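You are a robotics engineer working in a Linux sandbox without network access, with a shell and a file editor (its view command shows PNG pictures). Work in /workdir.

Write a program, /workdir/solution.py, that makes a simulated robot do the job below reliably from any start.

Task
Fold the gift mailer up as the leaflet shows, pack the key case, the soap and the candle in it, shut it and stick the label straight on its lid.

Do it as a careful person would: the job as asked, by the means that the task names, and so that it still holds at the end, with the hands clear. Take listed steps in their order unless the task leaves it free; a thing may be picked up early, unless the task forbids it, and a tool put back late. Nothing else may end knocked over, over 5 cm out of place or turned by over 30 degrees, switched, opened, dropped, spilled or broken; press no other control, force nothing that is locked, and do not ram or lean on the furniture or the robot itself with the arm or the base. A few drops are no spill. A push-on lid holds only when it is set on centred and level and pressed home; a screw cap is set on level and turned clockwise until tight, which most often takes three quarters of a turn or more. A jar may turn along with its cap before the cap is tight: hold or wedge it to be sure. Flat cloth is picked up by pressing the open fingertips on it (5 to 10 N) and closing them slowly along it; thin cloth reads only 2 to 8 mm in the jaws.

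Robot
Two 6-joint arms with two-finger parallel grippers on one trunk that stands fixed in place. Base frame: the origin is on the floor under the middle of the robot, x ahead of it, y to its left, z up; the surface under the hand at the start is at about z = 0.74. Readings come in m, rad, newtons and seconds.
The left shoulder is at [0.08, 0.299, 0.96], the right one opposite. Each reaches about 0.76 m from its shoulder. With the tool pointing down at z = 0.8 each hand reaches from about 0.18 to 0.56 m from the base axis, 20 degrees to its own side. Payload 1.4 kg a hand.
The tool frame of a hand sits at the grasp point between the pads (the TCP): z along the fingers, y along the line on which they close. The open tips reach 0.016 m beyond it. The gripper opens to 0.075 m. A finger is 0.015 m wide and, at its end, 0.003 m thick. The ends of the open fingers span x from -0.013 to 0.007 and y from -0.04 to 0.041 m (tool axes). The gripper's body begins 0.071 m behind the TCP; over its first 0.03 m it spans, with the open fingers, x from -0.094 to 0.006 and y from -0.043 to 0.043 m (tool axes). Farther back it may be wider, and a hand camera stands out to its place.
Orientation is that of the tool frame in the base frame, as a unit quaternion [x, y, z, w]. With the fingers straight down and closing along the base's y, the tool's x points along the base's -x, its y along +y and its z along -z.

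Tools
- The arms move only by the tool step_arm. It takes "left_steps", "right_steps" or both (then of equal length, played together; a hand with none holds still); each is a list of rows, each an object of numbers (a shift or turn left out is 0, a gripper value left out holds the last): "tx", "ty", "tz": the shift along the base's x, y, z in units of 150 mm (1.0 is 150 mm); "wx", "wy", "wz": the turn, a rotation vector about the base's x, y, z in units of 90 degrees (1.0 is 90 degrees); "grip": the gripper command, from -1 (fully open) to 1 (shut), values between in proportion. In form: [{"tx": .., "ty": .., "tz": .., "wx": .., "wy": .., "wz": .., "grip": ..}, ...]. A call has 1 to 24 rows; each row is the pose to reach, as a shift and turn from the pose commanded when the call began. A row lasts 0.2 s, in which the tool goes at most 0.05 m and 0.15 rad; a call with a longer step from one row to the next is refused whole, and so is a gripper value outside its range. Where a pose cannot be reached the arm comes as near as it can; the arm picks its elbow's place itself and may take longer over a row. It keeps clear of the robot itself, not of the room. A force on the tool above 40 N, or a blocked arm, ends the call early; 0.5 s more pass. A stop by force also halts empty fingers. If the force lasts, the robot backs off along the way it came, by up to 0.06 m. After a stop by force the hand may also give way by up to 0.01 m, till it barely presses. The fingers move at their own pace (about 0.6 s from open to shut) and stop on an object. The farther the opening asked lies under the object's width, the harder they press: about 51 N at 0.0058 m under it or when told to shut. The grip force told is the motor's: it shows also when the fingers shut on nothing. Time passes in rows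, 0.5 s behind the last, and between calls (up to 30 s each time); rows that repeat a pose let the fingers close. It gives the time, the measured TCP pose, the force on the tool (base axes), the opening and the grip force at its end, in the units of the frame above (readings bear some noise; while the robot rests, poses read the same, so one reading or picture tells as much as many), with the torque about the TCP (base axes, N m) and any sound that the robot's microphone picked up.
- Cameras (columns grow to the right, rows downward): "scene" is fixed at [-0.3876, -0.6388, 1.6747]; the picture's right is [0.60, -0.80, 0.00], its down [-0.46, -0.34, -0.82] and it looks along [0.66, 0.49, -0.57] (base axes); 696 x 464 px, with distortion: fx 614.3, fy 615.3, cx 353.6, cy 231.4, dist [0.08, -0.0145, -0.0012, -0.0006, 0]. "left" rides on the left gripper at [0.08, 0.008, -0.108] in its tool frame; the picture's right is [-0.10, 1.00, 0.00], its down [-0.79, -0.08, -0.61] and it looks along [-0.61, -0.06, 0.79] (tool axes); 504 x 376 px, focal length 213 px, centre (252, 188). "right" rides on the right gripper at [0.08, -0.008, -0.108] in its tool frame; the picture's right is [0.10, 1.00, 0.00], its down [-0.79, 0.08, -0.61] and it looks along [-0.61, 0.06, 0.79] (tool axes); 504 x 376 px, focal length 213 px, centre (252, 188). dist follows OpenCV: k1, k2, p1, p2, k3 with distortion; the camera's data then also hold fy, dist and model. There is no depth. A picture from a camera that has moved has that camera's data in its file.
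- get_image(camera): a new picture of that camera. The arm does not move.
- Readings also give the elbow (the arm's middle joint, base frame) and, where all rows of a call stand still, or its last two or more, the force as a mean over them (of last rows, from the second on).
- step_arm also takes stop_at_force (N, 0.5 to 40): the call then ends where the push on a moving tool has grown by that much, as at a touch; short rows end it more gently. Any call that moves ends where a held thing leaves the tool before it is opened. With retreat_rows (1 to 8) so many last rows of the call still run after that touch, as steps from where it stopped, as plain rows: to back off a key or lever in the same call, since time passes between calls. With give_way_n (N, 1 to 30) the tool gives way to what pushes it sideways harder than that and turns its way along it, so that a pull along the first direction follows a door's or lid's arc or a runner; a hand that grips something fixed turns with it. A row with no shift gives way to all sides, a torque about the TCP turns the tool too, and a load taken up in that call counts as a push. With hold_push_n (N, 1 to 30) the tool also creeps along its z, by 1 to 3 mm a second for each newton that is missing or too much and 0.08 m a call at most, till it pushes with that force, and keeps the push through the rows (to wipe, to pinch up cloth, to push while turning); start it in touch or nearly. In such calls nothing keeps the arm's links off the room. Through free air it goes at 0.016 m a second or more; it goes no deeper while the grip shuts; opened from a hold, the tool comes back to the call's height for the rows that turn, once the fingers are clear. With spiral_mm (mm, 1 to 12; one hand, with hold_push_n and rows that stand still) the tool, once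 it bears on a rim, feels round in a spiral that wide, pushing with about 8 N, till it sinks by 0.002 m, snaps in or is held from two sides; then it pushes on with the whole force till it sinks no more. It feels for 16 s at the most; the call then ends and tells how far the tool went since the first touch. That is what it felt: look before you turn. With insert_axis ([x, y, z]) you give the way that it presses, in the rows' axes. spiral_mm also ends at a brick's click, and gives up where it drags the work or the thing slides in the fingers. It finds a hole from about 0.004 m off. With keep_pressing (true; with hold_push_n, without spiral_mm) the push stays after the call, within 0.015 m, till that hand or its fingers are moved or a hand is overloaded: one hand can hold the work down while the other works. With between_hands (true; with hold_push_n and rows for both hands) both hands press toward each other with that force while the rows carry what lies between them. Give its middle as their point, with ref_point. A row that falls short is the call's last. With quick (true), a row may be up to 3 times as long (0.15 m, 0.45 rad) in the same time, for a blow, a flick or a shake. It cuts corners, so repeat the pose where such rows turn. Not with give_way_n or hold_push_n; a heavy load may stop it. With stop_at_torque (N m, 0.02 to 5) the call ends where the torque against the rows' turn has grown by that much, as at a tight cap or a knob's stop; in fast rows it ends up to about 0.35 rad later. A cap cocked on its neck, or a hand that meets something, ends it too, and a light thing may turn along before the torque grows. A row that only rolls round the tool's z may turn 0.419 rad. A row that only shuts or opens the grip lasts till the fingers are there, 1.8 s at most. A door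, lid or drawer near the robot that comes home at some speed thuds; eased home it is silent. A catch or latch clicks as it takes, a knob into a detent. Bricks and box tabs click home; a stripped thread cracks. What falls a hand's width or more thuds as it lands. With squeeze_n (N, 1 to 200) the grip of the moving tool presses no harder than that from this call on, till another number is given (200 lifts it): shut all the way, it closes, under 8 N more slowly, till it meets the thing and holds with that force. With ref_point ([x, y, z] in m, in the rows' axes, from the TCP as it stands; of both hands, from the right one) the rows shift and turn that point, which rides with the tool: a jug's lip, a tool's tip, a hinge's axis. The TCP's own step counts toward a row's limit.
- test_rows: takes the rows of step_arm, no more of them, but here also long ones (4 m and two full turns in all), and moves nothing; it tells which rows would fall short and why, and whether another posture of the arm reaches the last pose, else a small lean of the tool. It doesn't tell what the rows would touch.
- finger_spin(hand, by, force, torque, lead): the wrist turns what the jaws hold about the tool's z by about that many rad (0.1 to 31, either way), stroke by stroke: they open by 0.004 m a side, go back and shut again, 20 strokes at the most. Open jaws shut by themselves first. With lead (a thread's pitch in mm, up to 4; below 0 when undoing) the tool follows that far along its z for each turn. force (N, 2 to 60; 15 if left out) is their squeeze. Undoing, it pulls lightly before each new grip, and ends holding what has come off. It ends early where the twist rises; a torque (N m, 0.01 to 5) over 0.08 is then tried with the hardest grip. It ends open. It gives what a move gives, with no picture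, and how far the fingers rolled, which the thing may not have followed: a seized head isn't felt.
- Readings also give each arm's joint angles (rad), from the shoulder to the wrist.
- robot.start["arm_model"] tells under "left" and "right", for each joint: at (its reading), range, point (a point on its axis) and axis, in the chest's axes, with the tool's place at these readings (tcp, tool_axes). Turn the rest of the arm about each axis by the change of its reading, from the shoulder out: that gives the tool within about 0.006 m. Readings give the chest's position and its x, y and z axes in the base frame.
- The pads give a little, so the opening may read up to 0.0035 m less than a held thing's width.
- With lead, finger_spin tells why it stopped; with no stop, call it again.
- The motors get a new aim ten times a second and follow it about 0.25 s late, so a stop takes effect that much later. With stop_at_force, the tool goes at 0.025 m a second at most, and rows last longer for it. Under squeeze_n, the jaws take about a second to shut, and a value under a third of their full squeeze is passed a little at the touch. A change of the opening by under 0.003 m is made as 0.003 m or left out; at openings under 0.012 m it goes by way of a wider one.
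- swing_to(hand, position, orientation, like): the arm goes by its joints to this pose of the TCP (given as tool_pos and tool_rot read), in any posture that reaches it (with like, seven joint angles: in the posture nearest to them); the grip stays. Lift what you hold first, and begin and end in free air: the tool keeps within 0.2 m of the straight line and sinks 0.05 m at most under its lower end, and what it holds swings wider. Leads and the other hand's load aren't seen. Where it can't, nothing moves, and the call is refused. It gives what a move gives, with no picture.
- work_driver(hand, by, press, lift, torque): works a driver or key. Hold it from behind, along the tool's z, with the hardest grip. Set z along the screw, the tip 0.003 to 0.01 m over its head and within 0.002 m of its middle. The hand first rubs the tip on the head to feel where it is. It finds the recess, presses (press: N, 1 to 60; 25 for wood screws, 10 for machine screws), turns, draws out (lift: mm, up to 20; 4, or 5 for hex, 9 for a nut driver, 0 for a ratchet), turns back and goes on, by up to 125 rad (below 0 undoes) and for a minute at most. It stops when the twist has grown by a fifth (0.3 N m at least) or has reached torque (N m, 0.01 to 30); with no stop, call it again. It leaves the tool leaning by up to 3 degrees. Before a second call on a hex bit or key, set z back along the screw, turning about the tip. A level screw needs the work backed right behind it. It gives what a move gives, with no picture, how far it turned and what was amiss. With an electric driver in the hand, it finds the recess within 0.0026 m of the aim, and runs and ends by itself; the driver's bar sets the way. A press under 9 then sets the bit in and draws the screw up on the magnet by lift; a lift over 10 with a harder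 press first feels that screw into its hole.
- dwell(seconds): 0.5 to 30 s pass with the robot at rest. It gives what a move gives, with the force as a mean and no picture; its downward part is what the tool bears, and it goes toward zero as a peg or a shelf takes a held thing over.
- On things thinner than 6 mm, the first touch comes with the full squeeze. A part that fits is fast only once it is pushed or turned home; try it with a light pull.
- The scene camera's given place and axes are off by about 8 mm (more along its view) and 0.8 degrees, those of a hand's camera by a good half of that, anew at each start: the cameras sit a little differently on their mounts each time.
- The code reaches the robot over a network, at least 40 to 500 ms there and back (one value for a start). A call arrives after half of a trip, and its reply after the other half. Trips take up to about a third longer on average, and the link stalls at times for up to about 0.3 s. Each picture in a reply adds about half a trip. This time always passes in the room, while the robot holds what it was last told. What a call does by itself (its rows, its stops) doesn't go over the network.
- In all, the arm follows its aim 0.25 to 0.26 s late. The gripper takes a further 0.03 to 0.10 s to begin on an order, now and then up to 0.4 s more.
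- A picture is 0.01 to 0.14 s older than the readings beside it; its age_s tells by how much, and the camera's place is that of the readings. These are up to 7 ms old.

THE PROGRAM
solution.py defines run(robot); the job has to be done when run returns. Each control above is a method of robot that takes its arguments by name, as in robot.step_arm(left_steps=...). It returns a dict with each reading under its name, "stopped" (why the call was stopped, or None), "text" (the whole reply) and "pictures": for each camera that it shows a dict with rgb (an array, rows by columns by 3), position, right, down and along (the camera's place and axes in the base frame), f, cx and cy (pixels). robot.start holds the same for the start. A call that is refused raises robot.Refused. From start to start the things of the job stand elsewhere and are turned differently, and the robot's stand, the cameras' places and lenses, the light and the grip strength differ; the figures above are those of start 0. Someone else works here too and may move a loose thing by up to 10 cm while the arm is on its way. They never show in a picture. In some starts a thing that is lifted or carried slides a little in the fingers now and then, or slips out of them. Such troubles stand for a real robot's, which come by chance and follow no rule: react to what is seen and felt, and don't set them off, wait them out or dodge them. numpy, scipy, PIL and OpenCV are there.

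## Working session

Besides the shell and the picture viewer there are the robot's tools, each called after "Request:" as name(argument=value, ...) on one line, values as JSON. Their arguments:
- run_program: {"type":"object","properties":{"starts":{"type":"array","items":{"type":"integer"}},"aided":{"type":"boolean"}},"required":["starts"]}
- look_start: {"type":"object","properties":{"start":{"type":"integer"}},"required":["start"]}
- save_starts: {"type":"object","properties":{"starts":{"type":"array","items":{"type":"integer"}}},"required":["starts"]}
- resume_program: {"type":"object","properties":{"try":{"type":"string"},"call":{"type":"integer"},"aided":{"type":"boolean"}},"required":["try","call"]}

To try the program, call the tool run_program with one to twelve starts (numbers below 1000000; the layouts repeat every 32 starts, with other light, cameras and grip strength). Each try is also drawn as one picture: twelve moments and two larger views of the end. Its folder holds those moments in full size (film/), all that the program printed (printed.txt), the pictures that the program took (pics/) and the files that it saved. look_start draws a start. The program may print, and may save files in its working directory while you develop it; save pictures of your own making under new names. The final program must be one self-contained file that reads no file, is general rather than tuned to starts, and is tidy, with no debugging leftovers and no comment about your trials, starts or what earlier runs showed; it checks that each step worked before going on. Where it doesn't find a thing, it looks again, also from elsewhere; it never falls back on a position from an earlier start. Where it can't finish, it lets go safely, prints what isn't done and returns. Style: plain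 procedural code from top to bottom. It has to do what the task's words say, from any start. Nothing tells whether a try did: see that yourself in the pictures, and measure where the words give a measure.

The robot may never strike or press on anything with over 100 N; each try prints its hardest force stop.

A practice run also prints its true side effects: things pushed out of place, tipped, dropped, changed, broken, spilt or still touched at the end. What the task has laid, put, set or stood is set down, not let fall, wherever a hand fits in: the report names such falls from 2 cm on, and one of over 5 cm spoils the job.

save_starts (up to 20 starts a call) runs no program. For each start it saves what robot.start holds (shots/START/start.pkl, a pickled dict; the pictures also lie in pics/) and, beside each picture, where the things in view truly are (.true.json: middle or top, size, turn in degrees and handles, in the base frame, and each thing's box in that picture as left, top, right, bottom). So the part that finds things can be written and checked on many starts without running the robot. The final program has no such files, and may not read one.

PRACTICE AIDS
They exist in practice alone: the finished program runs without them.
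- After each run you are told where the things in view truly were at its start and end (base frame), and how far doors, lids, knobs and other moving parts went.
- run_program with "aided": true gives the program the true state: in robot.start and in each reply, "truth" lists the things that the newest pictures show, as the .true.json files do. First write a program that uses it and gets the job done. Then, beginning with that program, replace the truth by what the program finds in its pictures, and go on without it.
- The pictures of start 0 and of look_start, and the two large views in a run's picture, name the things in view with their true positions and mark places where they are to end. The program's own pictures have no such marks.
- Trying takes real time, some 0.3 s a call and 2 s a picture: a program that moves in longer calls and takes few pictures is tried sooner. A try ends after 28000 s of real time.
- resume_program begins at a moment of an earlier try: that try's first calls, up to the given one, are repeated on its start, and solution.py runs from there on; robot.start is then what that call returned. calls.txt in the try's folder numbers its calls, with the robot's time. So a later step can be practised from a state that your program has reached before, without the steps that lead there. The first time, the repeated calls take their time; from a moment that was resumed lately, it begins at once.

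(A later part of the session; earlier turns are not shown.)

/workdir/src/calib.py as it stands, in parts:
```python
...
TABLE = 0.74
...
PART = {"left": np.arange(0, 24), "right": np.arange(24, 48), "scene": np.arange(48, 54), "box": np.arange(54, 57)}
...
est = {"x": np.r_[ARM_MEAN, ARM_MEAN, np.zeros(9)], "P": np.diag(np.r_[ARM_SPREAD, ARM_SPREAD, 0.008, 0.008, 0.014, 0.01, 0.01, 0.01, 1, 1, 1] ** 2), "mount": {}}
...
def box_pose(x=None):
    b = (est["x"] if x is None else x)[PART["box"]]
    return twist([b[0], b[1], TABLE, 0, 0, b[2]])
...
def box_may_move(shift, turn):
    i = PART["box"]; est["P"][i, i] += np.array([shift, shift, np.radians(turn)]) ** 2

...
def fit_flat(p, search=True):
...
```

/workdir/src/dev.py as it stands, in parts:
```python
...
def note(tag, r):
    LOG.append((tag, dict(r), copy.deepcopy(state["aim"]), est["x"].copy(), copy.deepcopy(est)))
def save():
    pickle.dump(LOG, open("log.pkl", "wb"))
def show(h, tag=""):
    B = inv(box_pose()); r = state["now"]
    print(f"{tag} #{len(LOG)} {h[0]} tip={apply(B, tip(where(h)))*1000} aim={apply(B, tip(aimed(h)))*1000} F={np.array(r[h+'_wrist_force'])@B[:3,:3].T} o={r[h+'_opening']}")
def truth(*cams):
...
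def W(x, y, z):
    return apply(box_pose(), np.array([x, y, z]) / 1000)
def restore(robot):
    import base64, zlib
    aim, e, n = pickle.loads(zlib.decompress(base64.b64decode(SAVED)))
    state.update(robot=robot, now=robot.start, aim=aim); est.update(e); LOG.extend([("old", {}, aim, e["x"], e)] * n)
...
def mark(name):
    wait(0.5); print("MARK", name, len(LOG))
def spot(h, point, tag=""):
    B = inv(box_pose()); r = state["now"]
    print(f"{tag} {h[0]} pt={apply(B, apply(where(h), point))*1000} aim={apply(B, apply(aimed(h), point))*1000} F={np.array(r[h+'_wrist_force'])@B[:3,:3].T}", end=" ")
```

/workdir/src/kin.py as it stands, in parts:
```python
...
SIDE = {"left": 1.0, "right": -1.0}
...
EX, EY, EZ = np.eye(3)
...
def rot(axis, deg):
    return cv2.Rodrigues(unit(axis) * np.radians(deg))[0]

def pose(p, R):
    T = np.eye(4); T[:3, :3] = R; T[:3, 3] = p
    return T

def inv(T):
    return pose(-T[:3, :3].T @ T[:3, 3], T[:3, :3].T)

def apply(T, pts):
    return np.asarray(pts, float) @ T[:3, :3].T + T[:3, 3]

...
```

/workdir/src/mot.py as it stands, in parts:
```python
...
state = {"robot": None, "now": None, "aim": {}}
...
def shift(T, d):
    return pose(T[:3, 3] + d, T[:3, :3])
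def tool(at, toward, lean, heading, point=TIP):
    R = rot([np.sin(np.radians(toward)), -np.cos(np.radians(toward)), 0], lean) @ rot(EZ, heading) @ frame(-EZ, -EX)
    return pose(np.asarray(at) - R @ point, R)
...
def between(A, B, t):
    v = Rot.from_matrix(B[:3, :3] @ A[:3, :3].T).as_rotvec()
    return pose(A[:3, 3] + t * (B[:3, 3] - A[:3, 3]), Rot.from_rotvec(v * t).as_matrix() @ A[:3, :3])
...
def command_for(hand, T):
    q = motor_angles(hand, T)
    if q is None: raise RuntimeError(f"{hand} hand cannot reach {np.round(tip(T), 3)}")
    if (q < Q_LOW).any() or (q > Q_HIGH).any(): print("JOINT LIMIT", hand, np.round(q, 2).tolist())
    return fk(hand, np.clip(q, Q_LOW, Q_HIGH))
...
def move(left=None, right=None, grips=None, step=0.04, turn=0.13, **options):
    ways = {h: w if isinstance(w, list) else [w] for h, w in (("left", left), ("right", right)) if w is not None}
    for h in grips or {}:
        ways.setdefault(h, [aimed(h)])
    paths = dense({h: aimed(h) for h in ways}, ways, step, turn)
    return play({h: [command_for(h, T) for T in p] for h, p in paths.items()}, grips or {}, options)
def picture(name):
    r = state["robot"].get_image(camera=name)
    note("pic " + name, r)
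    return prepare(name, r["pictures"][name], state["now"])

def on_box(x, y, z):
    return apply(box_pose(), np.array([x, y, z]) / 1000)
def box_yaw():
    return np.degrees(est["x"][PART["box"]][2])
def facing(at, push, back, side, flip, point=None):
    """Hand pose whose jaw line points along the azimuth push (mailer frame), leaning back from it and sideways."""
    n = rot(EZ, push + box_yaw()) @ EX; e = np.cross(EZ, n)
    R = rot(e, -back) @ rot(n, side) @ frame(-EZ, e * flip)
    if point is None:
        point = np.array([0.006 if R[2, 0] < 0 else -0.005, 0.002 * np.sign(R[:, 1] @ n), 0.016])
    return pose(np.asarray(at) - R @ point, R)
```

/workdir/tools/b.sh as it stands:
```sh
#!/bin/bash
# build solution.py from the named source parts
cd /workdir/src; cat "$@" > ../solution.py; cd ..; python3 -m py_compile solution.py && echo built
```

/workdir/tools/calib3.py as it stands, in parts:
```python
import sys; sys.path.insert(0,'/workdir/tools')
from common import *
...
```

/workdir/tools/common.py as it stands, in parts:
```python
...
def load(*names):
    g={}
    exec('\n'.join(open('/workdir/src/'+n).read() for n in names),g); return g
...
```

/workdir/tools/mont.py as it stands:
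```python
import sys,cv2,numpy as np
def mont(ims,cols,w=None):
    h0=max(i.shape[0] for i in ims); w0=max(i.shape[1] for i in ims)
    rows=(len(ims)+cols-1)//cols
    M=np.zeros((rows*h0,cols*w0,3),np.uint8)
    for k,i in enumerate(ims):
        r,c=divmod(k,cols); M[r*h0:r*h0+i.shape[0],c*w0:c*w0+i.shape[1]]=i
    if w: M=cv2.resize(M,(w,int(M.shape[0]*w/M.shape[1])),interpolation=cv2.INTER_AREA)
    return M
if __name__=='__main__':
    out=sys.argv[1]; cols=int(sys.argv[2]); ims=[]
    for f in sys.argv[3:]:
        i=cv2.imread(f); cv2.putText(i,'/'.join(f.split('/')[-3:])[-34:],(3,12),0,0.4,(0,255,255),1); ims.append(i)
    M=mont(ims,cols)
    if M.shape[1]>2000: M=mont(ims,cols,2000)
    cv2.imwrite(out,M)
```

Request:
resume_program(try="013_start9", call=36, aided=true)

```text
start 9: the program ran to its end; ended at 76 s after 35 calls; force stops 0; side effects: gift box is still touched; picture: runs/014_start9/film.png
truly, at the start (base frame, m): gift mailer middle [0.353, 0.012, 0.741], turned -91.0 degrees; key case middle [0.653, 0.314, 0.748], turned 112.0 degrees; gift mailer inside top [0.357, 0.012, 0.743], turned -91.0 degrees; soap middle [0.425, 0.365, 0.748], turned 13.0 degrees; candle middle [0.485, 0.252, 0.749], turned -59.0 degrees; label middle [0.29, -0.354, 0.815], turned -105.0 degrees; label feeder middle [0.327, -0.364, 0.777], turned -105.0 degrees; gift mailer left inner wall middle [0.359, 0.21, 0.741], turned to -0.0 degrees (shut 90.0, open 0.0); gift mailer left wall top middle [0.358, 0.173, 0.741], turned to -0.0 degrees (shut 90.0, open 0.0); gift mailer left outer wall middle [0.357, 0.135, 0.741], turned to -0.0 degrees (shut 90.0, open 0.0); gift mailer left front ear middle [0.272, 0.122, 0.741], turned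 to -0.0 degrees (shut 90.0, open 0.0); gift mailer left back ear middle [0.441, 0.118, 0.741], turned to 0.0 degrees (shut 90.0, open 0.0); gift mailer front wall middle [0.268, 0.014, 0.741], turned to 0.0 degrees (shut 90.0, open 0.0); gift mailer left lid wing middle [0.526, 0.11, 0.741], turned to 0.0 degrees (shut 90.0, open 0.0); gift mailer back wall middle [0.44, 0.01, 0.741], turned to -0.0 degrees (shut 90.0, open 0.0); gift mailer right inner wall middle [0.348, -0.186, 0.741], turned to -0.0 degrees (shut 90.0, open 0.0)
truly, at the end (base frame, m): gift mailer middle [0.359, 0.007, 0.741], turned -91.0 degrees; key case middle [0.653, 0.314, 0.748], turned 112.0 degrees; gift mailer inside top [0.363, 0.007, 0.743], turned -91.0 degrees; soap middle [0.425, 0.365, 0.748], turned 13.0 degrees; candle middle [0.485, 0.252, 0.749], turned -59.0 degrees; label middle [0.29, -0.354, 0.815], turned -105.0 degrees; gift mailer left outer wall middle [0.361, 0.13, 0.742], turned to 0.0 degrees (shut 90.0, open 0.0); gift mailer left back ear middle [0.445, 0.113, 0.742], turned to 0.0 degrees (shut 90.0, open 0.0); gift mailer back wall middle [0.445, 0.005, 0.741], turned to 0.0 degrees (shut 90.0, open 0.0); gift mailer left wall top middle [0.362, 0.168, 0.742], turned to 0.0 degrees (shut 90.0, open 0.0); gift mailer left front ear middle [0.276, 0.117, 0.742], turned to 0.0 degrees (shut 90.0, open 0.0); gift mailer right front ear middle [0.272, -0.099, 0.742], turned to 0.0 degrees (shut 90.0, open 0.0); gift mailer front wall middle [0.273, 0.009, 0.742], turned to 0.1 degrees (shut 90.0, open 0.0); gift mailer left inner wall middle [0.363, 0.205, 0.742], turned to 0.0 degrees (shut 90.0, open 0.0); gift mailer left lid wing middle [0.53, 0.106, 0.742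], turned to 0.0 degrees (shut 90.0, open 0.0); gift mailer lid middle [0.529, 0.004, 0.742], turned to -0.0 degrees (shut 90.0, open 0.0)
truly, parts that move: gift mailer left inner wall turns from 90 (shut) to 0 (open) degrees: -0 at the start, -0 to -0 on the way, 0 at the end; gift mailer left wall top turns from 90 (shut) to 0 (open) degrees: -0 at the start, -0 to -0 on the way, 0 at the end; gift mailer left outer wall turns from 90 (shut) to 0 (open) degrees: -0 at the start, -0 to -0 on the way, 0 at the end; gift mailer left front ear turns from 90 (shut) to 0 (open) degrees: -0 at the start, -0 to -0 on the way, 0 at the end; gift mailer left back ear turns from 90 (shut) to 0 (open) degrees: 0 at the start, 0 to 0 on the way, 0 at the end; gift mailer front wall turns from 90 (shut) to 0 (open) degrees: 0 at the start, 0 to 0.1 on the way, 0.1 at the end; gift mailer left lid wing turns from 90 (shut) to 0 (open) degrees: 0 at the start, 0 to 0 on the way, 0 at the end; gift mailer back wall turns from 90 (shut) to 0 (open) degrees: -0 at the start, -0 to -0 on the way, 0 at the end
 #41 l tip=[-59.2  25.5   4.1] aim=[-60.  25.  -3.] F=[-6.1 -2.4 16.5] o=0.0
SHORT 42 right hand would fall short: row 1 (row 1: the arm would meet the robot's body; short by 0.003 m and 0.0 rad; no clear posture reaches the last pose from here; it does with the tool turned by [-0.262, 0.017, -0.052] rad about the base axes)
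 r pt=[  50.1 -125.9    0.8] aim=[  50. -126.   -1.] F=[-0.3 -2.9  5.6] 
 r pt=[  50.9 -124.7    0.5] aim=[  50. -113.   -1.] F=[ 1.4 -5.6 10.6]  #45 l tip=[-58.8  25.7   3.9] aim=[-60.  25.  -3.] F=[-7.3 -2.9 18. ] o=0.0
 r pt=[  50.4 -113.7   10.3] aim=[  50.  -111.9    8.5] F=[-0.4  0.3 -2.4]    truth [0.358, 0.008, 0.741] -91.0 0 {}
 r pt=[  50.8 -110.    22.5] aim=[  50.  -108.8   20.9] F=[-0.8  0.3 -1.9]    truth [0.358, 0.008, 0.741] -91.0 0 {}
 r pt=[  50.6 -102.    37. ] aim=[  50.  -101.5   35. ] F=[-0.4 -0.6 -1.4]    truth [0.358, 0.008, 0.741] -91.0 0 {}
 r pt=[ 50.3 -80.1  47.8] aim=[ 50.  -79.   47.6] F=[ 1.2 -0.5 -0.4]    truth [0.358, 0.008, 0.741] -91.0 0 {}
 r pt=[ 49.8 -52.3  55.6] aim=[ 50.  -51.5  55. ] F=[ 0.4 -2.  -1.4]    truth [0.358, 0.008, 0.741] -91.0 0 {}
 r pt=[ 50.5 -38.5  53.9] aim=[ 50.  -37.3  53.1] F=[ 0.5 -1.2  1.2]    truth [0.358, 0.008, 0.741] -91.0 0 {}
 r pt=[ 51.1 -84.7  56.7] aim=[ 50.  -84.   56.3] F=[-2.3  1.7 -0.7]    truth [0.358, 0.008, 0.741] -91.0 0 {}
   truth [0.359, 0.007, 0.741] -91.0 0 {}
MARK front up 71
```

```bash
cd /workdir && cat > src/p3.py <<'E'
def run(robot):
  try:
    restore(robot); fit_flat(picture("right"))
    P = lambda z: tool(W(-60, 25, z), -80, 35, -60)
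    R = lambda p: facing(p, 90, 8, 20, -1)
    pt = apply(inv(R(np.zeros(3))), np.zeros(3))
    move(left=P(20), right=R(W(50, -124, 20)))
    move(left=P(-1), right=R(W(50, -124, 4)), step=0.01); show("left")
    move(right=R(W(50, -124, -1))); spot("right", pt); mark("down")
    r = move(right=R(W(50, -112, -1)), step=0.001, hold_push_n=1); spot("right", pt); show("left")
    t = r["text"]; print(t[t.find("chest axes"):])
    arc = lambda a, r: W(50, -51.5 - r * np.cos(np.radians(a)), r * np.sin(np.radians(a)))
    for a in (2, 4, 8, 20, 35):
        move(right=R(arc(a, 60)), step=0.002); spot("right", pt); truth("right")
    for a in (60, 90, 105):
        move(right=R(arc(a, 55)), step=0.008); spot("right", pt); truth("right")
    move(right=R(arc(60, 65)), step=0.008); spot("right", pt); truth("right")
    move(right=R(W(80, -100, 110))); mark("front up"); truth("right")
  finally: save()
E
tools/b.sh kin.py calib.py mot.py dev.py saved.py p3.py
```

```text
built
```

Request:
resume_program(try="013_start9", call=36, aided=true)

```text
start 9: the program ran to its end; ended at 78 s after 41 calls; force stops 0; side effects: gift box is still touched; picture: runs/015_start9/film.png
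truly, at the start (base frame, m): gift mailer middle [0.353, 0.012, 0.741], turned -91.0 degrees; key case middle [0.653, 0.314, 0.748], turned 112.0 degrees; gift mailer inside top [0.357, 0.012, 0.743], turned -91.0 degrees; soap middle [0.425, 0.365, 0.748], turned 13.0 degrees; candle middle [0.485, 0.252, 0.749], turned -59.0 degrees; label middle [0.29, -0.354, 0.815], turned -105.0 degrees; label feeder middle [0.327, -0.364, 0.777], turned -105.0 degrees; gift mailer left inner wall middle [0.359, 0.21, 0.741], turned to -0.0 degrees (shut 90.0, open 0.0); gift mailer left wall top middle [0.358, 0.173, 0.741], turned to -0.0 degrees (shut 90.0, open 0.0); gift mailer left outer wall middle [0.357, 0.135, 0.741], turned to -0.0 degrees (shut 90.0, open 0.0); gift mailer left front ear middle [0.272, 0.122, 0.741], turned to -0.0 degrees (shut 90.0, open 0.0); gift mailer left back ear middle [0.441, 0.118, 0.741], turned to 0.0 degrees (shut 90.0, open 0.0); gift mailer front wall middle [0.268, 0.014, 0.741], turned to 0.0 degrees (shut 90.0, open 0.0); gift mailer left lid wing middle [0.526, 0.11, 0.741], turned to 0.0 degrees (shut 90.0, open 0.0); gift mailer back wall middle [0.44, 0.01, 0.741], turned to -0.0 degrees (shut 90.0, open 0.0); gift mailer right inner wall middle [0.348, -0.186, 0.741], turned to -0.0 degrees (shut 90.0, open 0.0)
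truly, at the end (base frame, m): gift mailer middle [0.36, 0.007, 0.741], turned -90.0 degrees; key case middle [0.653, 0.314, 0.748], turned 112.0 degrees; gift mailer inside top [0.364, 0.007, 0.743], turned -90.0 degrees; soap middle [0.425, 0.365, 0.748], turned 13.0 degrees; candle middle [0.485, 0.252, 0.749], turned -59.0 degrees; label middle [0.29, -0.354, 0.815], turned -105.0 degrees; gift mailer left outer wall middle [0.36, 0.13, 0.741], turned to 0.0 degrees (shut 90.0, open 0.0); gift mailer left back ear middle [0.445, 0.114, 0.742], turned to 0.0 degrees (shut 90.0, open 0.0); gift mailer back wall middle [0.446, 0.007, 0.741], turned to 0.0 degrees (shut 90.0, open 0.0); gift mailer left wall top middle [0.361, 0.168, 0.742], turned to 0.0 degrees (shut 90.0, open 0.0); gift mailer left front ear middle [0.276, 0.115, 0.742], turned to 0.0 degrees (shut 90.0, open 0.0); gift mailer front wall middle [0.274, 0.007, 0.742], turned to 0.0 degrees (shut 90.0, open 0.0); gift mailer right front ear middle [0.275, -0.1, 0.742], turned to 0.0 degrees (shut 90.0, open 0.0); gift mailer left inner wall middle [0.361, 0.205, 0.742], turned to 0.0 degrees (shut 90.0, open 0.0); gift mailer left lid wing middle [0.53, 0.109, 0.742], turned to 0.0 degrees (shut 90.0, open 0.0); gift mailer lid middle [0.53, 0.006, 0.742], turned to -0.0 degrees (shut 90.0, open 0.0)
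truly, parts that move: gift mailer left inner wall turns from 90 (shut) to 0 (open) degrees: -0 at the start, -0 to -0 on the way, 0 at the end; gift mailer left wall top turns from 90 (shut) to 0 (open) degrees: -0 at the start, -0 to -0 on the way, 0 at the end; gift mailer left outer wall turns from 90 (shut) to 0 (open) degrees: -0 at the start, -0 to -0 on the way, 0 at the end; gift mailer left front ear turns from 90 (shut) to 0 (open) degrees: -0 at the start, -0 to -0 on the way, 0 at the end; gift mailer left back ear turns from 90 (shut) to 0 (open) degrees: 0 at the start, 0 to 0 on the way, 0 at the end; gift mailer front wall turns from 90 (shut) to 0 (open) degrees: 0 at the start, 0 to 0.1 on the way, 0 at the end; gift mailer left lid wing turns from 90 (shut) to 0 (open) degrees: 0 at the start, 0 to 0 on the way, 0 at the end; gift mailer back wall turns from 90 (shut) to 0 (open) degrees: -0 at the start, -0 to -0 on the way, 0 at the end
 #41 l tip=[-58.8  25.4   4.4] aim=[-60.  25.  -1.] F=[-4.7 -1.7 13.8] o=0.0
 r pt=[  50.8 -125.1    0.4] aim=[  50. -124.   -1.] F=[ 4.6 -3.  12. ] MARK down 44
 r pt=[  52.1 -118.     1.8] aim=[  50. -112.   -1.] F=[ 1.2 -2.7  0.7]  #46 l tip=[-58.2  25.5   4.7] aim=[-60.  25.  -1.] F=[-3.8 -1.7 12.6] o=0.0
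chest axes: [[1.0, 0.0, 0.0002], [0.0, 1.0, -0.0001], [-0.0002, 0.0001, 1.0]]
 r pt=[  52.2 -116.9    2.9] aim=[  50.  -111.5    2.1] F=[ 0.2 -1.5 -1. ]    truth [0.36, 0.007, 0.741] -90.0 0 {}
 r pt=[  52.6 -113.7    5.6] aim=[  50.  -111.4    4.2] F=[-0.3  0.1 -0.7]    truth [0.36, 0.007, 0.741] -90.0 0 {}
 r pt=[  50.9 -112.2   11.1] aim=[  50.  -110.9    8.3] F=[-0.2 -0.  -1.9]    truth [0.36, 0.007, 0.741] -90.0 0 {}
 r pt=[  51.  -109.    22.4] aim=[  50.  -107.9   20.5] F=[-0.   0.1 -1.4]    truth [0.36, 0.007, 0.741] -90.0 0 {}
 r pt=[  51.1 -100.6   35.4] aim=[  50.  -100.7   34.4] F=[-0.2 -0.3 -1.5]    truth [0.36, 0.007, 0.741] -90.0 0 {}
 r pt=[ 50.  -78.9  49.4] aim=[ 50.  -79.   47.6] F=[ 1.4 -2.7 -0.1]    truth [0.36, 0.007, 0.741] -90.0 0 {}
 r pt=[ 51.  -51.3  58.3] aim=[ 50.  -51.5  55. ] F=[ 0.5 -1.2 -0.3]    truth [0.36, 0.007, 0.741] -90.0 0 {}
 r pt=[ 50.1 -38.   56.6] aim=[ 50.  -37.3  53.1] F=[ 0.9 -2.4  0.4]    truth [0.36, 0.007, 0.741] -90.0 0 {}
 r pt=[ 51.8 -85.4  58.5] aim=[ 50.  -84.   56.3] F=[-1.2  1.5 -2.2]    truth [0.36, 0.007, 0.741] -90.0 0 {}
MARK front up 76
   truth [0.36, 0.007, 0.741] -90.0 0 {}
```

```bash
cd /workdir && python3 - <<'E'
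import pickle,cv2,sys
sys.path.insert(0,'tools')
from mont import mont
L=pickle.load(open('/workdir/runs/015_start9/log.pkl','rb'))
print(L[45][1]['text'][:1500].split('\n')[0:2], [k for k in L[45][1]])
print([l for l in L[45][1]['text'].split('\n') if not l.startswith(('left_','right_','chest','time'))])
ims=[]
for e in L[36:]:
    if e[0]=='pic right':
        im=e[1]['pictures']['right']['rgb'][120:200,200:300,::-1]; ims.append(cv2.resize(cv2.convertScaleAbs(im,alpha=1.6),None,fx=4,fy=4,interpolation=cv2.INTER_CUBIC))
cv2.imwrite('tmp/m.png',mont(ims[1:4],3))
E
```

```text
['time: 57.5', 'left_tool_pos: [0.3852, 0.074, 0.7552]'] ['stopped', 'text', 'time', 'left_tool_pos', 'left_tool_rot', 'left_wrist_force', 'left_moment', 'left_opening', 'left_grip_force', 'left_joint angles', 'left_elbow', 'right_tool_pos', 'right_tool_rot', 'right_wrist_force', 'right_moment', 'right_opening', 'right_grip_force', 'right_joint angles', 'right_elbow', "right joints allow a turn about the tool's z of", 'chest position', 'chest axes', 'truth', 'pictures']
["right joints allow a turn about the tool's z of: [0.524, -0.175]"]
```

View /workdir/tmp/m.png

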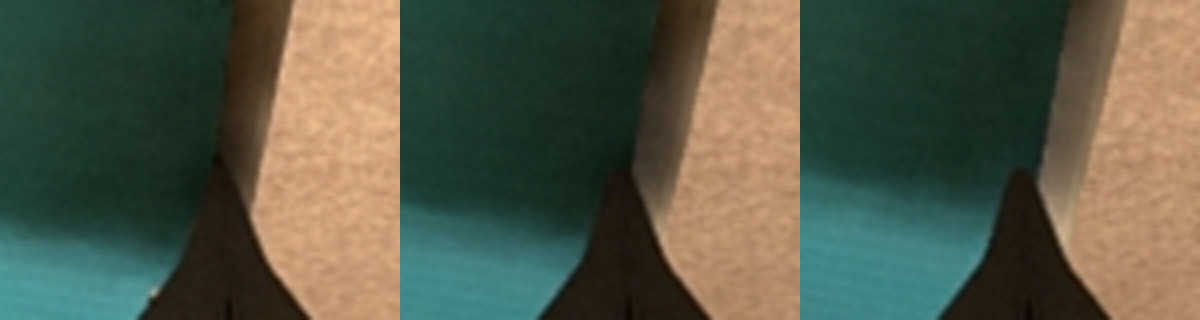

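```bash
cd /workdir && cat >> src/mot.py <<'E'
def swing(hand, T):
    C = command_for(hand, T)
    state["now"] = state["robot"].swing_to(hand=hand, position=C[:3, 3].tolist(), orientation=Rot.from_matrix(C[:3, :3]).as_quat().tolist())
    state["aim"][hand] = C; note("step", state["now"])
E
cat > src/p3.py <<'E'
def run(robot):
  try:
    restore(robot); fit_flat(picture("right"))
    P = lambda z: tool(W(0, 20, z), 80, 25, 30)
    move(right=P(40), left=tool(W(-250, 20, 80), -90, 20, 0)); move(right=P(-1), step=0.01)
    for back, grip in ((22, 1), (35, 1), (50, 1), (20, -1), (35, -1)):
        pt = np.array([0.001, -0.002 if grip > 0 else 0.0375, 0.016])
        R = lambda p: tool(p, -90, back, 0, pt)
        move(left=R(W(-240, 22, 30)), grips={"left": grip}); swing("left", R(W(-237, 22, 15))); fit_flat(picture("left"))
        move(left=R(W(-237, 22, 0)), step=0.005); print(back, grip); spot("left", pt)
        r = move(left=R(W(-225, 22, 0)), step=0.001, hold_push_n=1); spot("left", pt); print()
        for z in (5, 14):
            move(left=R(W(-225, 22, z)), step=0.002); spot("left", pt); truth("left")
        move(left=R(W(-245, 22, 20)))
  finally: save()
E
tools/b.sh kin.py calib.py mot.py dev.py saved.py p3.py
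```

```text
built
```

Request:
resume_program(try="013_start9", call=36, aided=true)

```text
start 9: the program ran to its end; ended at 114 s after 85 calls; force stops 0; side effects: gift box is still touched; picture: runs/016_start9/film.png
truly, at the start (base frame, m): gift mailer middle [0.353, 0.012, 0.741], turned -91.0 degrees; key case middle [0.653, 0.314, 0.748], turned 112.0 degrees; gift mailer inside top [0.357, 0.012, 0.743], turned -91.0 degrees; soap middle [0.425, 0.365, 0.748], turned 13.0 degrees; candle middle [0.485, 0.252, 0.749], turned -59.0 degrees; label middle [0.29, -0.354, 0.815], turned -105.0 degrees; label feeder middle [0.327, -0.364, 0.777], turned -105.0 degrees; gift mailer left inner wall middle [0.359, 0.21, 0.741], turned to -0.0 degrees (shut 90.0, open 0.0); gift mailer left wall top middle [0.358, 0.173, 0.741], turned to -0.0 degrees (shut 90.0, open 0.0); gift mailer left outer wall middle [0.357, 0.135, 0.741], turned to -0.0 degrees (shut 90.0, open 0.0); gift mailer left front ear middle [0.272, 0.122, 0.741], turned to -0.0 degrees (shut 90.0, open 0.0); gift mailer left back ear middle [0.441, 0.118, 0.741], turned to 0.0 degrees (shut 90.0, open 0.0); gift mailer front wall middle [0.268, 0.014, 0.741], turned to 0.0 degrees (shut 90.0, open 0.0); gift mailer left lid wing middle [0.526, 0.11, 0.741], turned to 0.0 degrees (shut 90.0, open 0.0); gift mailer back wall middle [0.44, 0.01, 0.741], turned to -0.0 degrees (shut 90.0, open 0.0); gift mailer right inner wall middle [0.348, -0.186, 0.741], turned to -0.0 degrees (shut 90.0, open 0.0)
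truly, at the end (base frame, m): gift mailer middle [0.358, 0.009, 0.741], turned -91.0 degrees; key case middle [0.653, 0.314, 0.748], turned 112.0 degrees; gift mailer inside top [0.362, 0.009, 0.743], turned -91.0 degrees; soap middle [0.425, 0.365, 0.748], turned 13.0 degrees; candle middle [0.485, 0.252, 0.749], turned -59.0 degrees; label middle [0.29, -0.354, 0.815], turned -105.0 degrees; gift mailer left inner wall middle [0.362, 0.207, 0.743], turned to 1.0 degrees (shut 90.0, open 0.0); gift mailer back wall middle [0.444, 0.007, 0.741], turned to 0.0 degrees (shut 90.0, open 0.0); gift mailer left wall top middle [0.361, 0.17, 0.742], turned to 0.8 degrees (shut 90.0, open 0.0); gift mailer front wall middle [0.272, 0.011, 0.742], turned to 0.1 degrees (shut 90.0, open 0.0); gift mailer left outer wall middle [0.361, 0.132, 0.741], turned to 0.0 degrees (shut 90.0, open 0.0); gift mailer right outer wall middle [0.355, -0.114, 0.742], turned to 0.0 degrees (shut 90.0, open 0.0); gift mailer right back ear middle [0.44, -0.1, 0.742], turned to 0.0 degrees (shut 90.0, open 0.0); gift mailer left back ear middle [0.445, 0.115, 0.742], turned to 0.0 degrees (shut 90.0, open 0.0); gift mailer right front ear middle [0.271, -0.097, 0.742], turned to 0.0 degrees (shut 90.0, open 0.0); gift mailer lid middle [0.529, 0.006, 0.741], turned to -0.0 degrees (shut 90.0, open 0.0)
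truly, parts that move: gift mailer left inner wall turns from 90 (shut) to 0 (open) degrees: -0 at the start, -0 to 2.3 on the way, 1 at the end; gift mailer left wall top turns from 90 (shut) to 0 (open) degrees: -0 at the start, -0 to 2.6 on the way, 0.8 at the end; gift mailer left outer wall turns from 90 (shut) to 0 (open) degrees: -0 at the start, -0 to 4.9 on the way, 0 at the end; gift mailer left front ear turns from 90 (shut) to 0 (open) degrees: -0 at the start, -0 to -0 on the way, 0 at the end; gift mailer left back ear turns from 90 (shut) to 0 (open) degrees: 0 at the start, 0 to 0 on the way, 0 at the end; gift mailer front wall turns from 90 (shut) to 0 (open) degrees: 0 at the start, 0 to 0.1 on the way, 0.1 at the end; gift mailer left lid wing turns from 90 (shut) to 0 (open) degrees: 0 at the start, 0 to 0 on the way, 0 at the end; gift mailer back wall turns from 90 (shut) to 0 (open) degrees: -0 at the start, -0 to -0 on the way, 0 at the end
22 1
 l pt=[-237.5   22.     1.2] aim=[-237.   22.    0.] F=[-0.2 -2.6  2.7]  l pt=[-230.6   21.3    1.3] aim=[-225.   22.    0.] F=[-2.9  1.5  1.6] 
 l pt=[-230.3   21.4    5. ] aim=[-225.   22.    5.] F=[-2.5  0.2 -1.2]    truth [0.358, 0.009, 0.741] -91.0 0 {'low': 1.2}
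 l pt=[-227.5   22.2   14. ] aim=[-225.   22.   14.] F=[ 0.4 -0.4 -0.6]    truth [0.358, 0.009, 0.741] -91.0 0 {'liw': 0.8, 'lwt': 1.0}
35 1
 l pt=[-237.3   21.9    0.8] aim=[-237.   22.    0.] F=[-2.4  0.8  5.1]  l pt=[-230.5   21.3    1.5] aim=[-225.   22.    0.] F=[-3.9  0.5  1.6] 
 l pt=[-231.    21.2    5. ] aim=[-225.   22.    5.] F=[-2.2  1.4 -2.3]    truth [0.358, 0.009, 0.741] -91.0 0 {'liw': 0.8, 'low': 1.5, 'lwt': 1.0}
 l pt=[-230.2   21.1   14.6] aim=[-225.   22.   14.] F=[-1.4 -0.4 -0.8]    truth [0.358, 0.009, 0.741] -91.0 0 {'liw': 1.9, 'low': 4.2, 'lwt': 2.2}
50 1
 l pt=[-237.    21.5    1.3] aim=[-237.   22.    0.] F=[ 0.4 -3.2  4.1]  l pt=[-231.2   21.4    1.9] aim=[-225.   22.    0.] F=[-4.1  1.4  0.4] 
 l pt=[-230.6   22.5    5.1] aim=[-225.   22.    5.] F=[-1.3  0.5  0. ]    truth [0.358, 0.009, 0.741] -91.0 0 {'liw': 0.5}
 l pt=[-229.5   22.6   14. ] aim=[-225.   22.   14.] F=[-0.6  2.6 -1. ]    truth [0.358, 0.009, 0.741] -91.0 0 {}
20 -1
 l pt=[-237.    21.5    0.9] aim=[-237.    22.1    0. ] F=[-0.9 -1.8  1.6]  l pt=[-231.    21.7   -0.6] aim=[-225.    22.1    0. ] F=[-2.7  0.2  0.7] 
 l pt=[-230.8   21.5    2.6] aim=[-225.    22.1    5. ] F=[-1.  -0.2 -1. ]    truth [0.358, 0.009, 0.741] -91.0 0 {'low': 1.1}
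 l pt=[-230.9   21.5   11.8] aim=[-225.    22.1   14. ] F=[-1.2 -0.1 -0.3]    truth [0.358, 0.009, 0.741] -91.0 0 {'liw': 1.4, 'low': 3.5, 'lwt': 1.6}
35 -1
 l pt=[-238.    21.6    0.2] aim=[-237.    22.1    0. ] F=[ 0.  -0.1  1.5]  l pt=[-230.2   21.1    0.3] aim=[-225.    22.1    0. ] F=[-2.5  0.2 -0.1] 
 l pt=[-228.7   20.9    4.8] aim=[-225.    22.1    5. ] F=[-1.6  0.2 -0.9]    truth [0.358, 0.009, 0.741] -91.0 0 {'liw': 1.1, 'low': 2.8, 'lwt': 1.1}
 l pt=[-228.2   21.3   13.8] aim=[-225.    22.1   14. ] F=[-0.1  2.7 -1.8]    truth [0.358, 0.009, 0.741] -91.0 0 {'liw': 2.3, 'low': 4.9, 'lwt': 2.6}
```

```bash
cd /workdir
cat > src/p2.py <<'E'
def slide(hand, goal, yaw):
    s = SIDE[hand]; B = box_pose(); G = pose([*goal, TABLE], rot(EZ, yaw))
    T = lambda z: tool(on_box(-20 * s, 0, z), 0, 0, box_yaw() + 90)
    move(**{hand: T(60)}, grips={hand: -1}); move(**{hand: [T(10), T(2)]}, step=0.01); show(hand, "press")
    path = [between(B, G, t) @ inv(B) @ T(2) for t in np.linspace(0, 1, 6)[1:]]
    move(**{hand: path}, step=0.006, turn=0.04, hold_push_n=3); show(hand, "dragged")
    est["x"][PART["box"]] = [*goal, np.radians(yaw)]; box_may_move(0.004, 2)
    move(**{hand: shift(path[-1], [0, 0, 0.03])}); swing(hand, shift(path[-1], [0, 0, 0.08]))
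def run(robot):
  try:
    restore(robot); fit_flat(picture("right"))
    move(right=tool(W(200,-100,150),90,20,0))
    slide("left", [0.39, 0.0], -90)
    print(fit_flat(truth("left")), est["x"][PART["box"]] * [1000, 1000, 57.3])
    P = lambda z: tool(W(-60, 25, z), -80, 35, -60)
    R0 = facing(np.zeros(3), 90, 22, 0, -1, np.zeros(3))[:3, :3]
    pt = np.array([0.001, -0.015 * np.sign(R0[0, 1]), 0.016])
    R = lambda p: facing(p, 90, 22, 0, -1, pt)
    move(left=P(60), right=R(W(60, -126, 60)), grips={"left": 1, "right": 0.2})
    print(fit_flat(picture("right")), est["x"][PART["box"]] * [1000, 1000, 57.3])
    move(left=[P(15), P(-1)], right=[R(W(60, -126, 15)), R(W(60, -126, 0))], step=0.01); show("left"); spot("right", pt); mark("down")
    move(right=R(W(60, -114, 0)), step=0.001, hold_push_n=1); spot("right", pt); show("left")
    arc = lambda a, r: W(60, -51.5 - r * np.cos(np.radians(a)), r * np.sin(np.radians(a)))
    for a in (4, 10, 20, 35):
        move(right=R(arc(a, 62)), step=0.002); spot("right", pt); truth("right")
    for a in (60, 90, 105):
        move(right=R(arc(a, 55)), step=0.008); spot("right", pt); truth("right")
    move(right=R(arc(75, 58)), step=0.008); spot("right", pt); truth("right")
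    move(right=R(W(60, -70, 100))); mark("front up"); truth("right")
  finally: save()
E
tools/b.sh kin.py calib.py mot.py dev.py saved.py p2.py
```

```text
built
```

Request:
resume_program(try="013_start9", call=36, aided=true)

```text
start 9: the program ran to its end; ended at 87 s after 49 calls; force stops 0; side effects: gift box is still touched; picture: runs/017_start9/film.png
truly, at the start (base frame, m): gift mailer middle [0.353, 0.012, 0.741], turned -91.0 degrees; key case middle [0.653, 0.314, 0.748], turned 112.0 degrees; gift mailer inside top [0.357, 0.012, 0.743], turned -91.0 degrees; soap middle [0.425, 0.365, 0.748], turned 13.0 degrees; candle middle [0.485, 0.252, 0.749], turned -59.0 degrees; label middle [0.29, -0.354, 0.815], turned -105.0 degrees; label feeder middle [0.327, -0.364, 0.777], turned -105.0 degrees; gift mailer left inner wall middle [0.359, 0.21, 0.741], turned to -0.0 degrees (shut 90.0, open 0.0); gift mailer left wall top middle [0.358, 0.173, 0.741], turned to -0.0 degrees (shut 90.0, open 0.0); gift mailer left outer wall middle [0.357, 0.135, 0.741], turned to -0.0 degrees (shut 90.0, open 0.0); gift mailer left front ear middle [0.272, 0.122, 0.741], turned to -0.0 degrees (shut 90.0, open 0.0); gift mailer left back ear middle [0.441, 0.118, 0.741], turned to 0.0 degrees (shut 90.0, open 0.0); gift mailer front wall middle [0.268, 0.014, 0.741], turned to 0.0 degrees (shut 90.0, open 0.0); gift mailer left lid wing middle [0.526, 0.11, 0.741], turned to 0.0 degrees (shut 90.0, open 0.0); gift mailer back wall middle [0.44, 0.01, 0.741], turned to -0.0 degrees (shut 90.0, open 0.0); gift mailer right inner wall middle [0.348, -0.186, 0.741], turned to -0.0 degrees (shut 90.0, open 0.0)
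truly, at the end (base frame, m): gift mailer middle [0.37, 0.004, 0.741], turned -90.0 degrees; key case middle [0.653, 0.314, 0.748], turned 112.0 degrees; gift mailer inside top [0.374, 0.004, 0.743], turned -90.0 degrees; candle middle [0.485, 0.252, 0.749], turned -59.0 degrees; label middle [0.29, -0.354, 0.815], turned -105.0 degrees; gift mailer left outer wall middle [0.37, 0.127, 0.741], turned to 0.0 degrees (shut 90.0, open 0.0); gift mailer left back ear middle [0.455, 0.112, 0.742], turned to 0.0 degrees (shut 90.0, open 0.0); gift mailer back wall middle [0.456, 0.004, 0.741], turned to 0.0 degrees (shut 90.0, open 0.0); gift mailer left wall top middle [0.37, 0.165, 0.742], turned to 0.0 degrees (shut 90.0, open 0.0); gift mailer left front ear middle [0.286, 0.111, 0.742], turned to 0.0 degrees (shut 90.0, open 0.0); gift mailer right front ear middle [0.286, -0.104, 0.742], turned to 0.0 degrees (shut 90.0, open 0.0); gift mailer front wall middle [0.285, 0.004, 0.742], turned to 0.0 degrees (shut 90.0, open 0.0); gift mailer left inner wall middle [0.37, 0.202, 0.742], turned to 0.0 degrees (shut 90.0, open 0.0); gift mailer right outer wall middle [0.37, -0.119, 0.742], turned to 0.0 degrees (shut 90.0, open 0.0); gift mailer left lid wing middle [0.54, 0.106, 0.742], turned to 0.0 degrees (shut 90.0, open 0.0); gift mailer lid middle [0.541, 0.004, 0.742], turned to -0.0 degrees (shut 90.0, open 0.0)
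truly, parts that move: gift mailer left inner wall turns from 90 (shut) to 0 (open) degrees: -0 at the start, -0 to -0 on the way, 0 at the end; gift mailer left wall top turns from 90 (shut) to 0 (open) degrees: -0 at the start, -0 to -0 on the way, 0 at the end; gift mailer left outer wall turns from 90 (shut) to 0 (open) degrees: -0 at the start, -0 to 0.1 on the way, 0 at the end; gift mailer left front ear turns from 90 (shut) to 0 (open) degrees: -0 at the start, -0 to -0 on the way, 0 at the end; gift mailer left back ear turns from 90 (shut) to 0 (open) degrees: 0 at the start, 0 to 0 on the way, 0 at the end; gift mailer front wall turns from 90 (shut) to 0 (open) degrees: 0 at the start, 0 to 0.1 on the way, 0 at the end; gift mailer left lid wing turns from 90 (shut) to 0 (open) degrees: 0 at the start, 0 to 0 on the way, 0 at the end; gift mailer back wall turns from 90 (shut) to 0 (open) degrees: -0 at the start, -0 to -0 on the way, 0 at the end
press #43 l tip=[-20.    0.3   2.4] aim=[-20.   0.   2.] F=[-2.3 -1.9  2.6] o=0.0749
dragged #45 l tip=[-17.3  20.2   2.3] aim=[-15.8  29.7   2. ] F=[-0.1 -1.8  3.5] o=0.0749
   truth [0.369, 0.006, 0.742] -91.0 0 {}
(np.float64(161.1090594272498), np.float64(0.9051070754339876), 26.965035255810516) [371.    2.2 -90.6]
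(np.float64(198.5143761177912), np.float64(0.9233226796176335), 2.6812487570816006) [370.6   1.5 -90.6]
 #54 l tip=[-59.7  24.1   4.1] aim=[-60.  25.  -1.] F=[-7.  -4.9 17.5] o=0.0
 r pt=[  60.  -126.1    2. ] aim=[  60. -126.   -0.] F=[ 1.  -1.2  5.4] MARK down 55
 r pt=[  61.7 -118.7    2.2] aim=[  60. -114.   -0.] F=[-0.3 -2.1  1.4]  #57 l tip=[-59.   24.6   4. ] aim=[-60.  25.  -1.] F=[-4.8 -3.  15. ] o=0.0
 r pt=[  59.9 -116.2    6.1] aim=[  60.  -113.4    4.3] F=[-0.5 -0.3 -0.9]    truth [0.37, 0.004, 0.741] -90.0 0 {}
 r pt=[  59.2 -115.    10.8] aim=[  60.  -112.6   10.8] F=[-0.8 -0.2 -0.9]    truth [0.37, 0.004, 0.741] -90.0 0 {}
 r pt=[  59.4 -110.4   22.4] aim=[  60.  -109.8   21.2] F=[-1.9 -0.4 -1.2]    truth [0.37, 0.004, 0.741] -90.0 0 {}
 r pt=[  59.9 -104.3   37.7] aim=[  60.  -102.3   35.6] F=[-1.3  0.1 -2. ]    truth [0.37, 0.004, 0.741] -90.0 0 {}
 r pt=[ 60.6 -79.2  50.7] aim=[ 60.  -79.   47.6] F=[ 1.  -1.2 -0.7]    truth [0.37, 0.004, 0.741] -90.0 0 {}
 r pt=[ 60.9 -52.1  59.1] aim=[ 60.  -51.5  55. ] F=[ 1.4 -0.8  0. ]    truth [0.37, 0.004, 0.741] -90.0 0 {}
 r pt=[ 61.1 -38.9  56.6] aim=[ 60.  -37.3  53.1] F=[ 1.8 -1.6  0.6]    truth [0.37, 0.004, 0.741] -90.0 0 {}
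 r pt=[ 61.1 -67.7  58.2] aim=[ 60.  -66.5  56. ] F=[-1.4  1.4 -0.7]    truth [0.37, 0.004, 0.741] -90.0 0 {}
MARK front up 84
   truth [0.37, 0.004, 0.741] -90.0 0 {}
```

```bash
cd /workdir && cat > tools/pics.py <<'E'
import sys,pickle,cv2
sys.path.insert(0,'/workdir/tools')
from mont import mont
# usage: pics.py RUN cols scale [crop x0,y0,x1,y1|-] idx...   (idx into the run's pictures; none = all)
L=pickle.load(open(f'/workdir/runs/{sys.argv[1]}/log.pkl','rb'));cols=int(sys.argv[2]);sc=float(sys.argv[3]);crop=sys.argv[4]
ims=[]
for i,e in enumerate(L):
    if e[0].startswith('pic'):
        im=e[1]['pictures'][e[0][4:]]['rgb'][...,::-1]
        if crop!='-': x0,y0,x1,y1=map(int,crop.split(','));im=im[y0:y1,x0:x1]
        im=cv2.resize(cv2.convertScaleAbs(im,alpha=1.3),None,fx=sc,fy=sc,interpolation=cv2.INTER_CUBIC if sc>1 else cv2.INTER_AREA)
        cv2.putText(im,f'{len(ims)}:{i+1} {e[0][4:]}',(3,12),0,0.45,(0,255,255),1);ims.append(im)
print(len(ims),'pictures')
if sys.argv[5:]: ims=[ims[int(k)] for k in sys.argv[5:]]
cv2.imwrite('/workdir/tmp/m.png',mont(ims,cols))
E
python3 tools/pics.py 017_start9 3 3 180,110,340,230 2 3 4
```

```text
12 pictures
```

View /workdir/tmp/m.png

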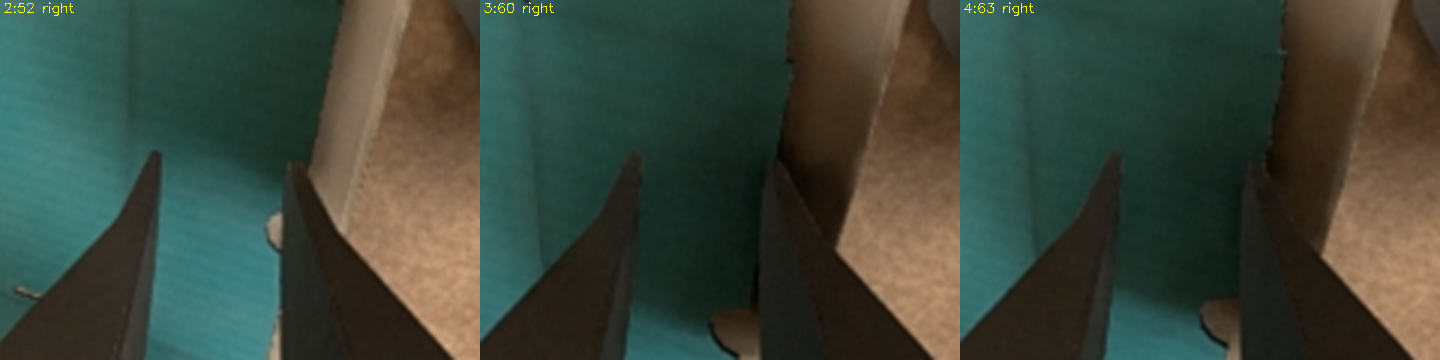

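```bash
cd /workdir && cat > src/p2.py <<'E'
def slide(hand, goal, yaw):
    s = SIDE[hand]; B = box_pose(); G = pose([*goal, TABLE], rot(EZ, yaw))
    T = lambda z: tool(on_box(-20 * s, 0, z), 0, 0, box_yaw() + 90)
    move(**{hand: T(60)}, grips={hand: -1}); move(**{hand: [T(10), T(0)]}, step=0.01); show(hand, "press")
    path = [between(B, G, t) @ inv(B) @ T(0) for t in np.linspace(0, 1, 6)[1:]]
    move(**{hand: path}, step=0.004, turn=0.04, hold_push_n=3); show(hand, "dragged")
    est["x"][PART["box"]] = [*goal, np.radians(yaw)]; box_may_move(0.01, 2)
    move(**{hand: shift(path[-1], [0, 0, 0.03])}); swing(hand, shift(path[-1], [0, 0, 0.08]))
def run(robot):
  try:
    restore(robot); fit_flat(picture("right"))
    move(right=tool(W(200,-100,150),90,20,0))
    slide("left", [0.43, 0.0], -90)
    print(fit_flat(truth("left")), est["x"][PART["box"]] * [1000, 1000, 57.3])
    P = lambda z: tool(W(-60, 25, z), -80, 35, -60)
    move(left=P(40)); move(left=P(-1), step=0.01); mark("pinned")
    for back, push, y in ((22, 3, -106), (35, 3, -110), (22, 0, -106), (12, 2, -106)):
        R0 = facing(np.zeros(3), 90, back, 0, -1, np.zeros(3))[:3, :3]
        pt = np.array([0.001, -0.02 * np.sign(R0[0, 1]), 0.016])
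        R = lambda p: facing(p, 90, back, 0, -1, pt)
        move(right=R(W(60, -126, 40)), grips={"right": -0.067}); swing("right", R(W(60, -126, 25))); box_may_move(0.002, 1); fit_flat(picture("right"))
        move(right=R(W(60, -125, 0)), step=0.005); print(back, push, y); spot("right", pt)
        if push: move(right=R(W(60, y, 0)), step=0.001, hold_push_n=push)
        else: move(right=R(W(60, -115, 0)), step=0.001, hold_push_n=1); move(right=R(W(60, y, -1)), step=0.002)
        spot("right", pt); print()
        for z in (3, 7, 14):
            move(right=R(W(60, y, z)), step=0.002); spot("right", pt); truth("right")
        move(right=R(W(60, -130, 20)))
  finally: save()
E
tools/b.sh kin.py calib.py mot.py dev.py saved.py p2.py
```

```text
built
```

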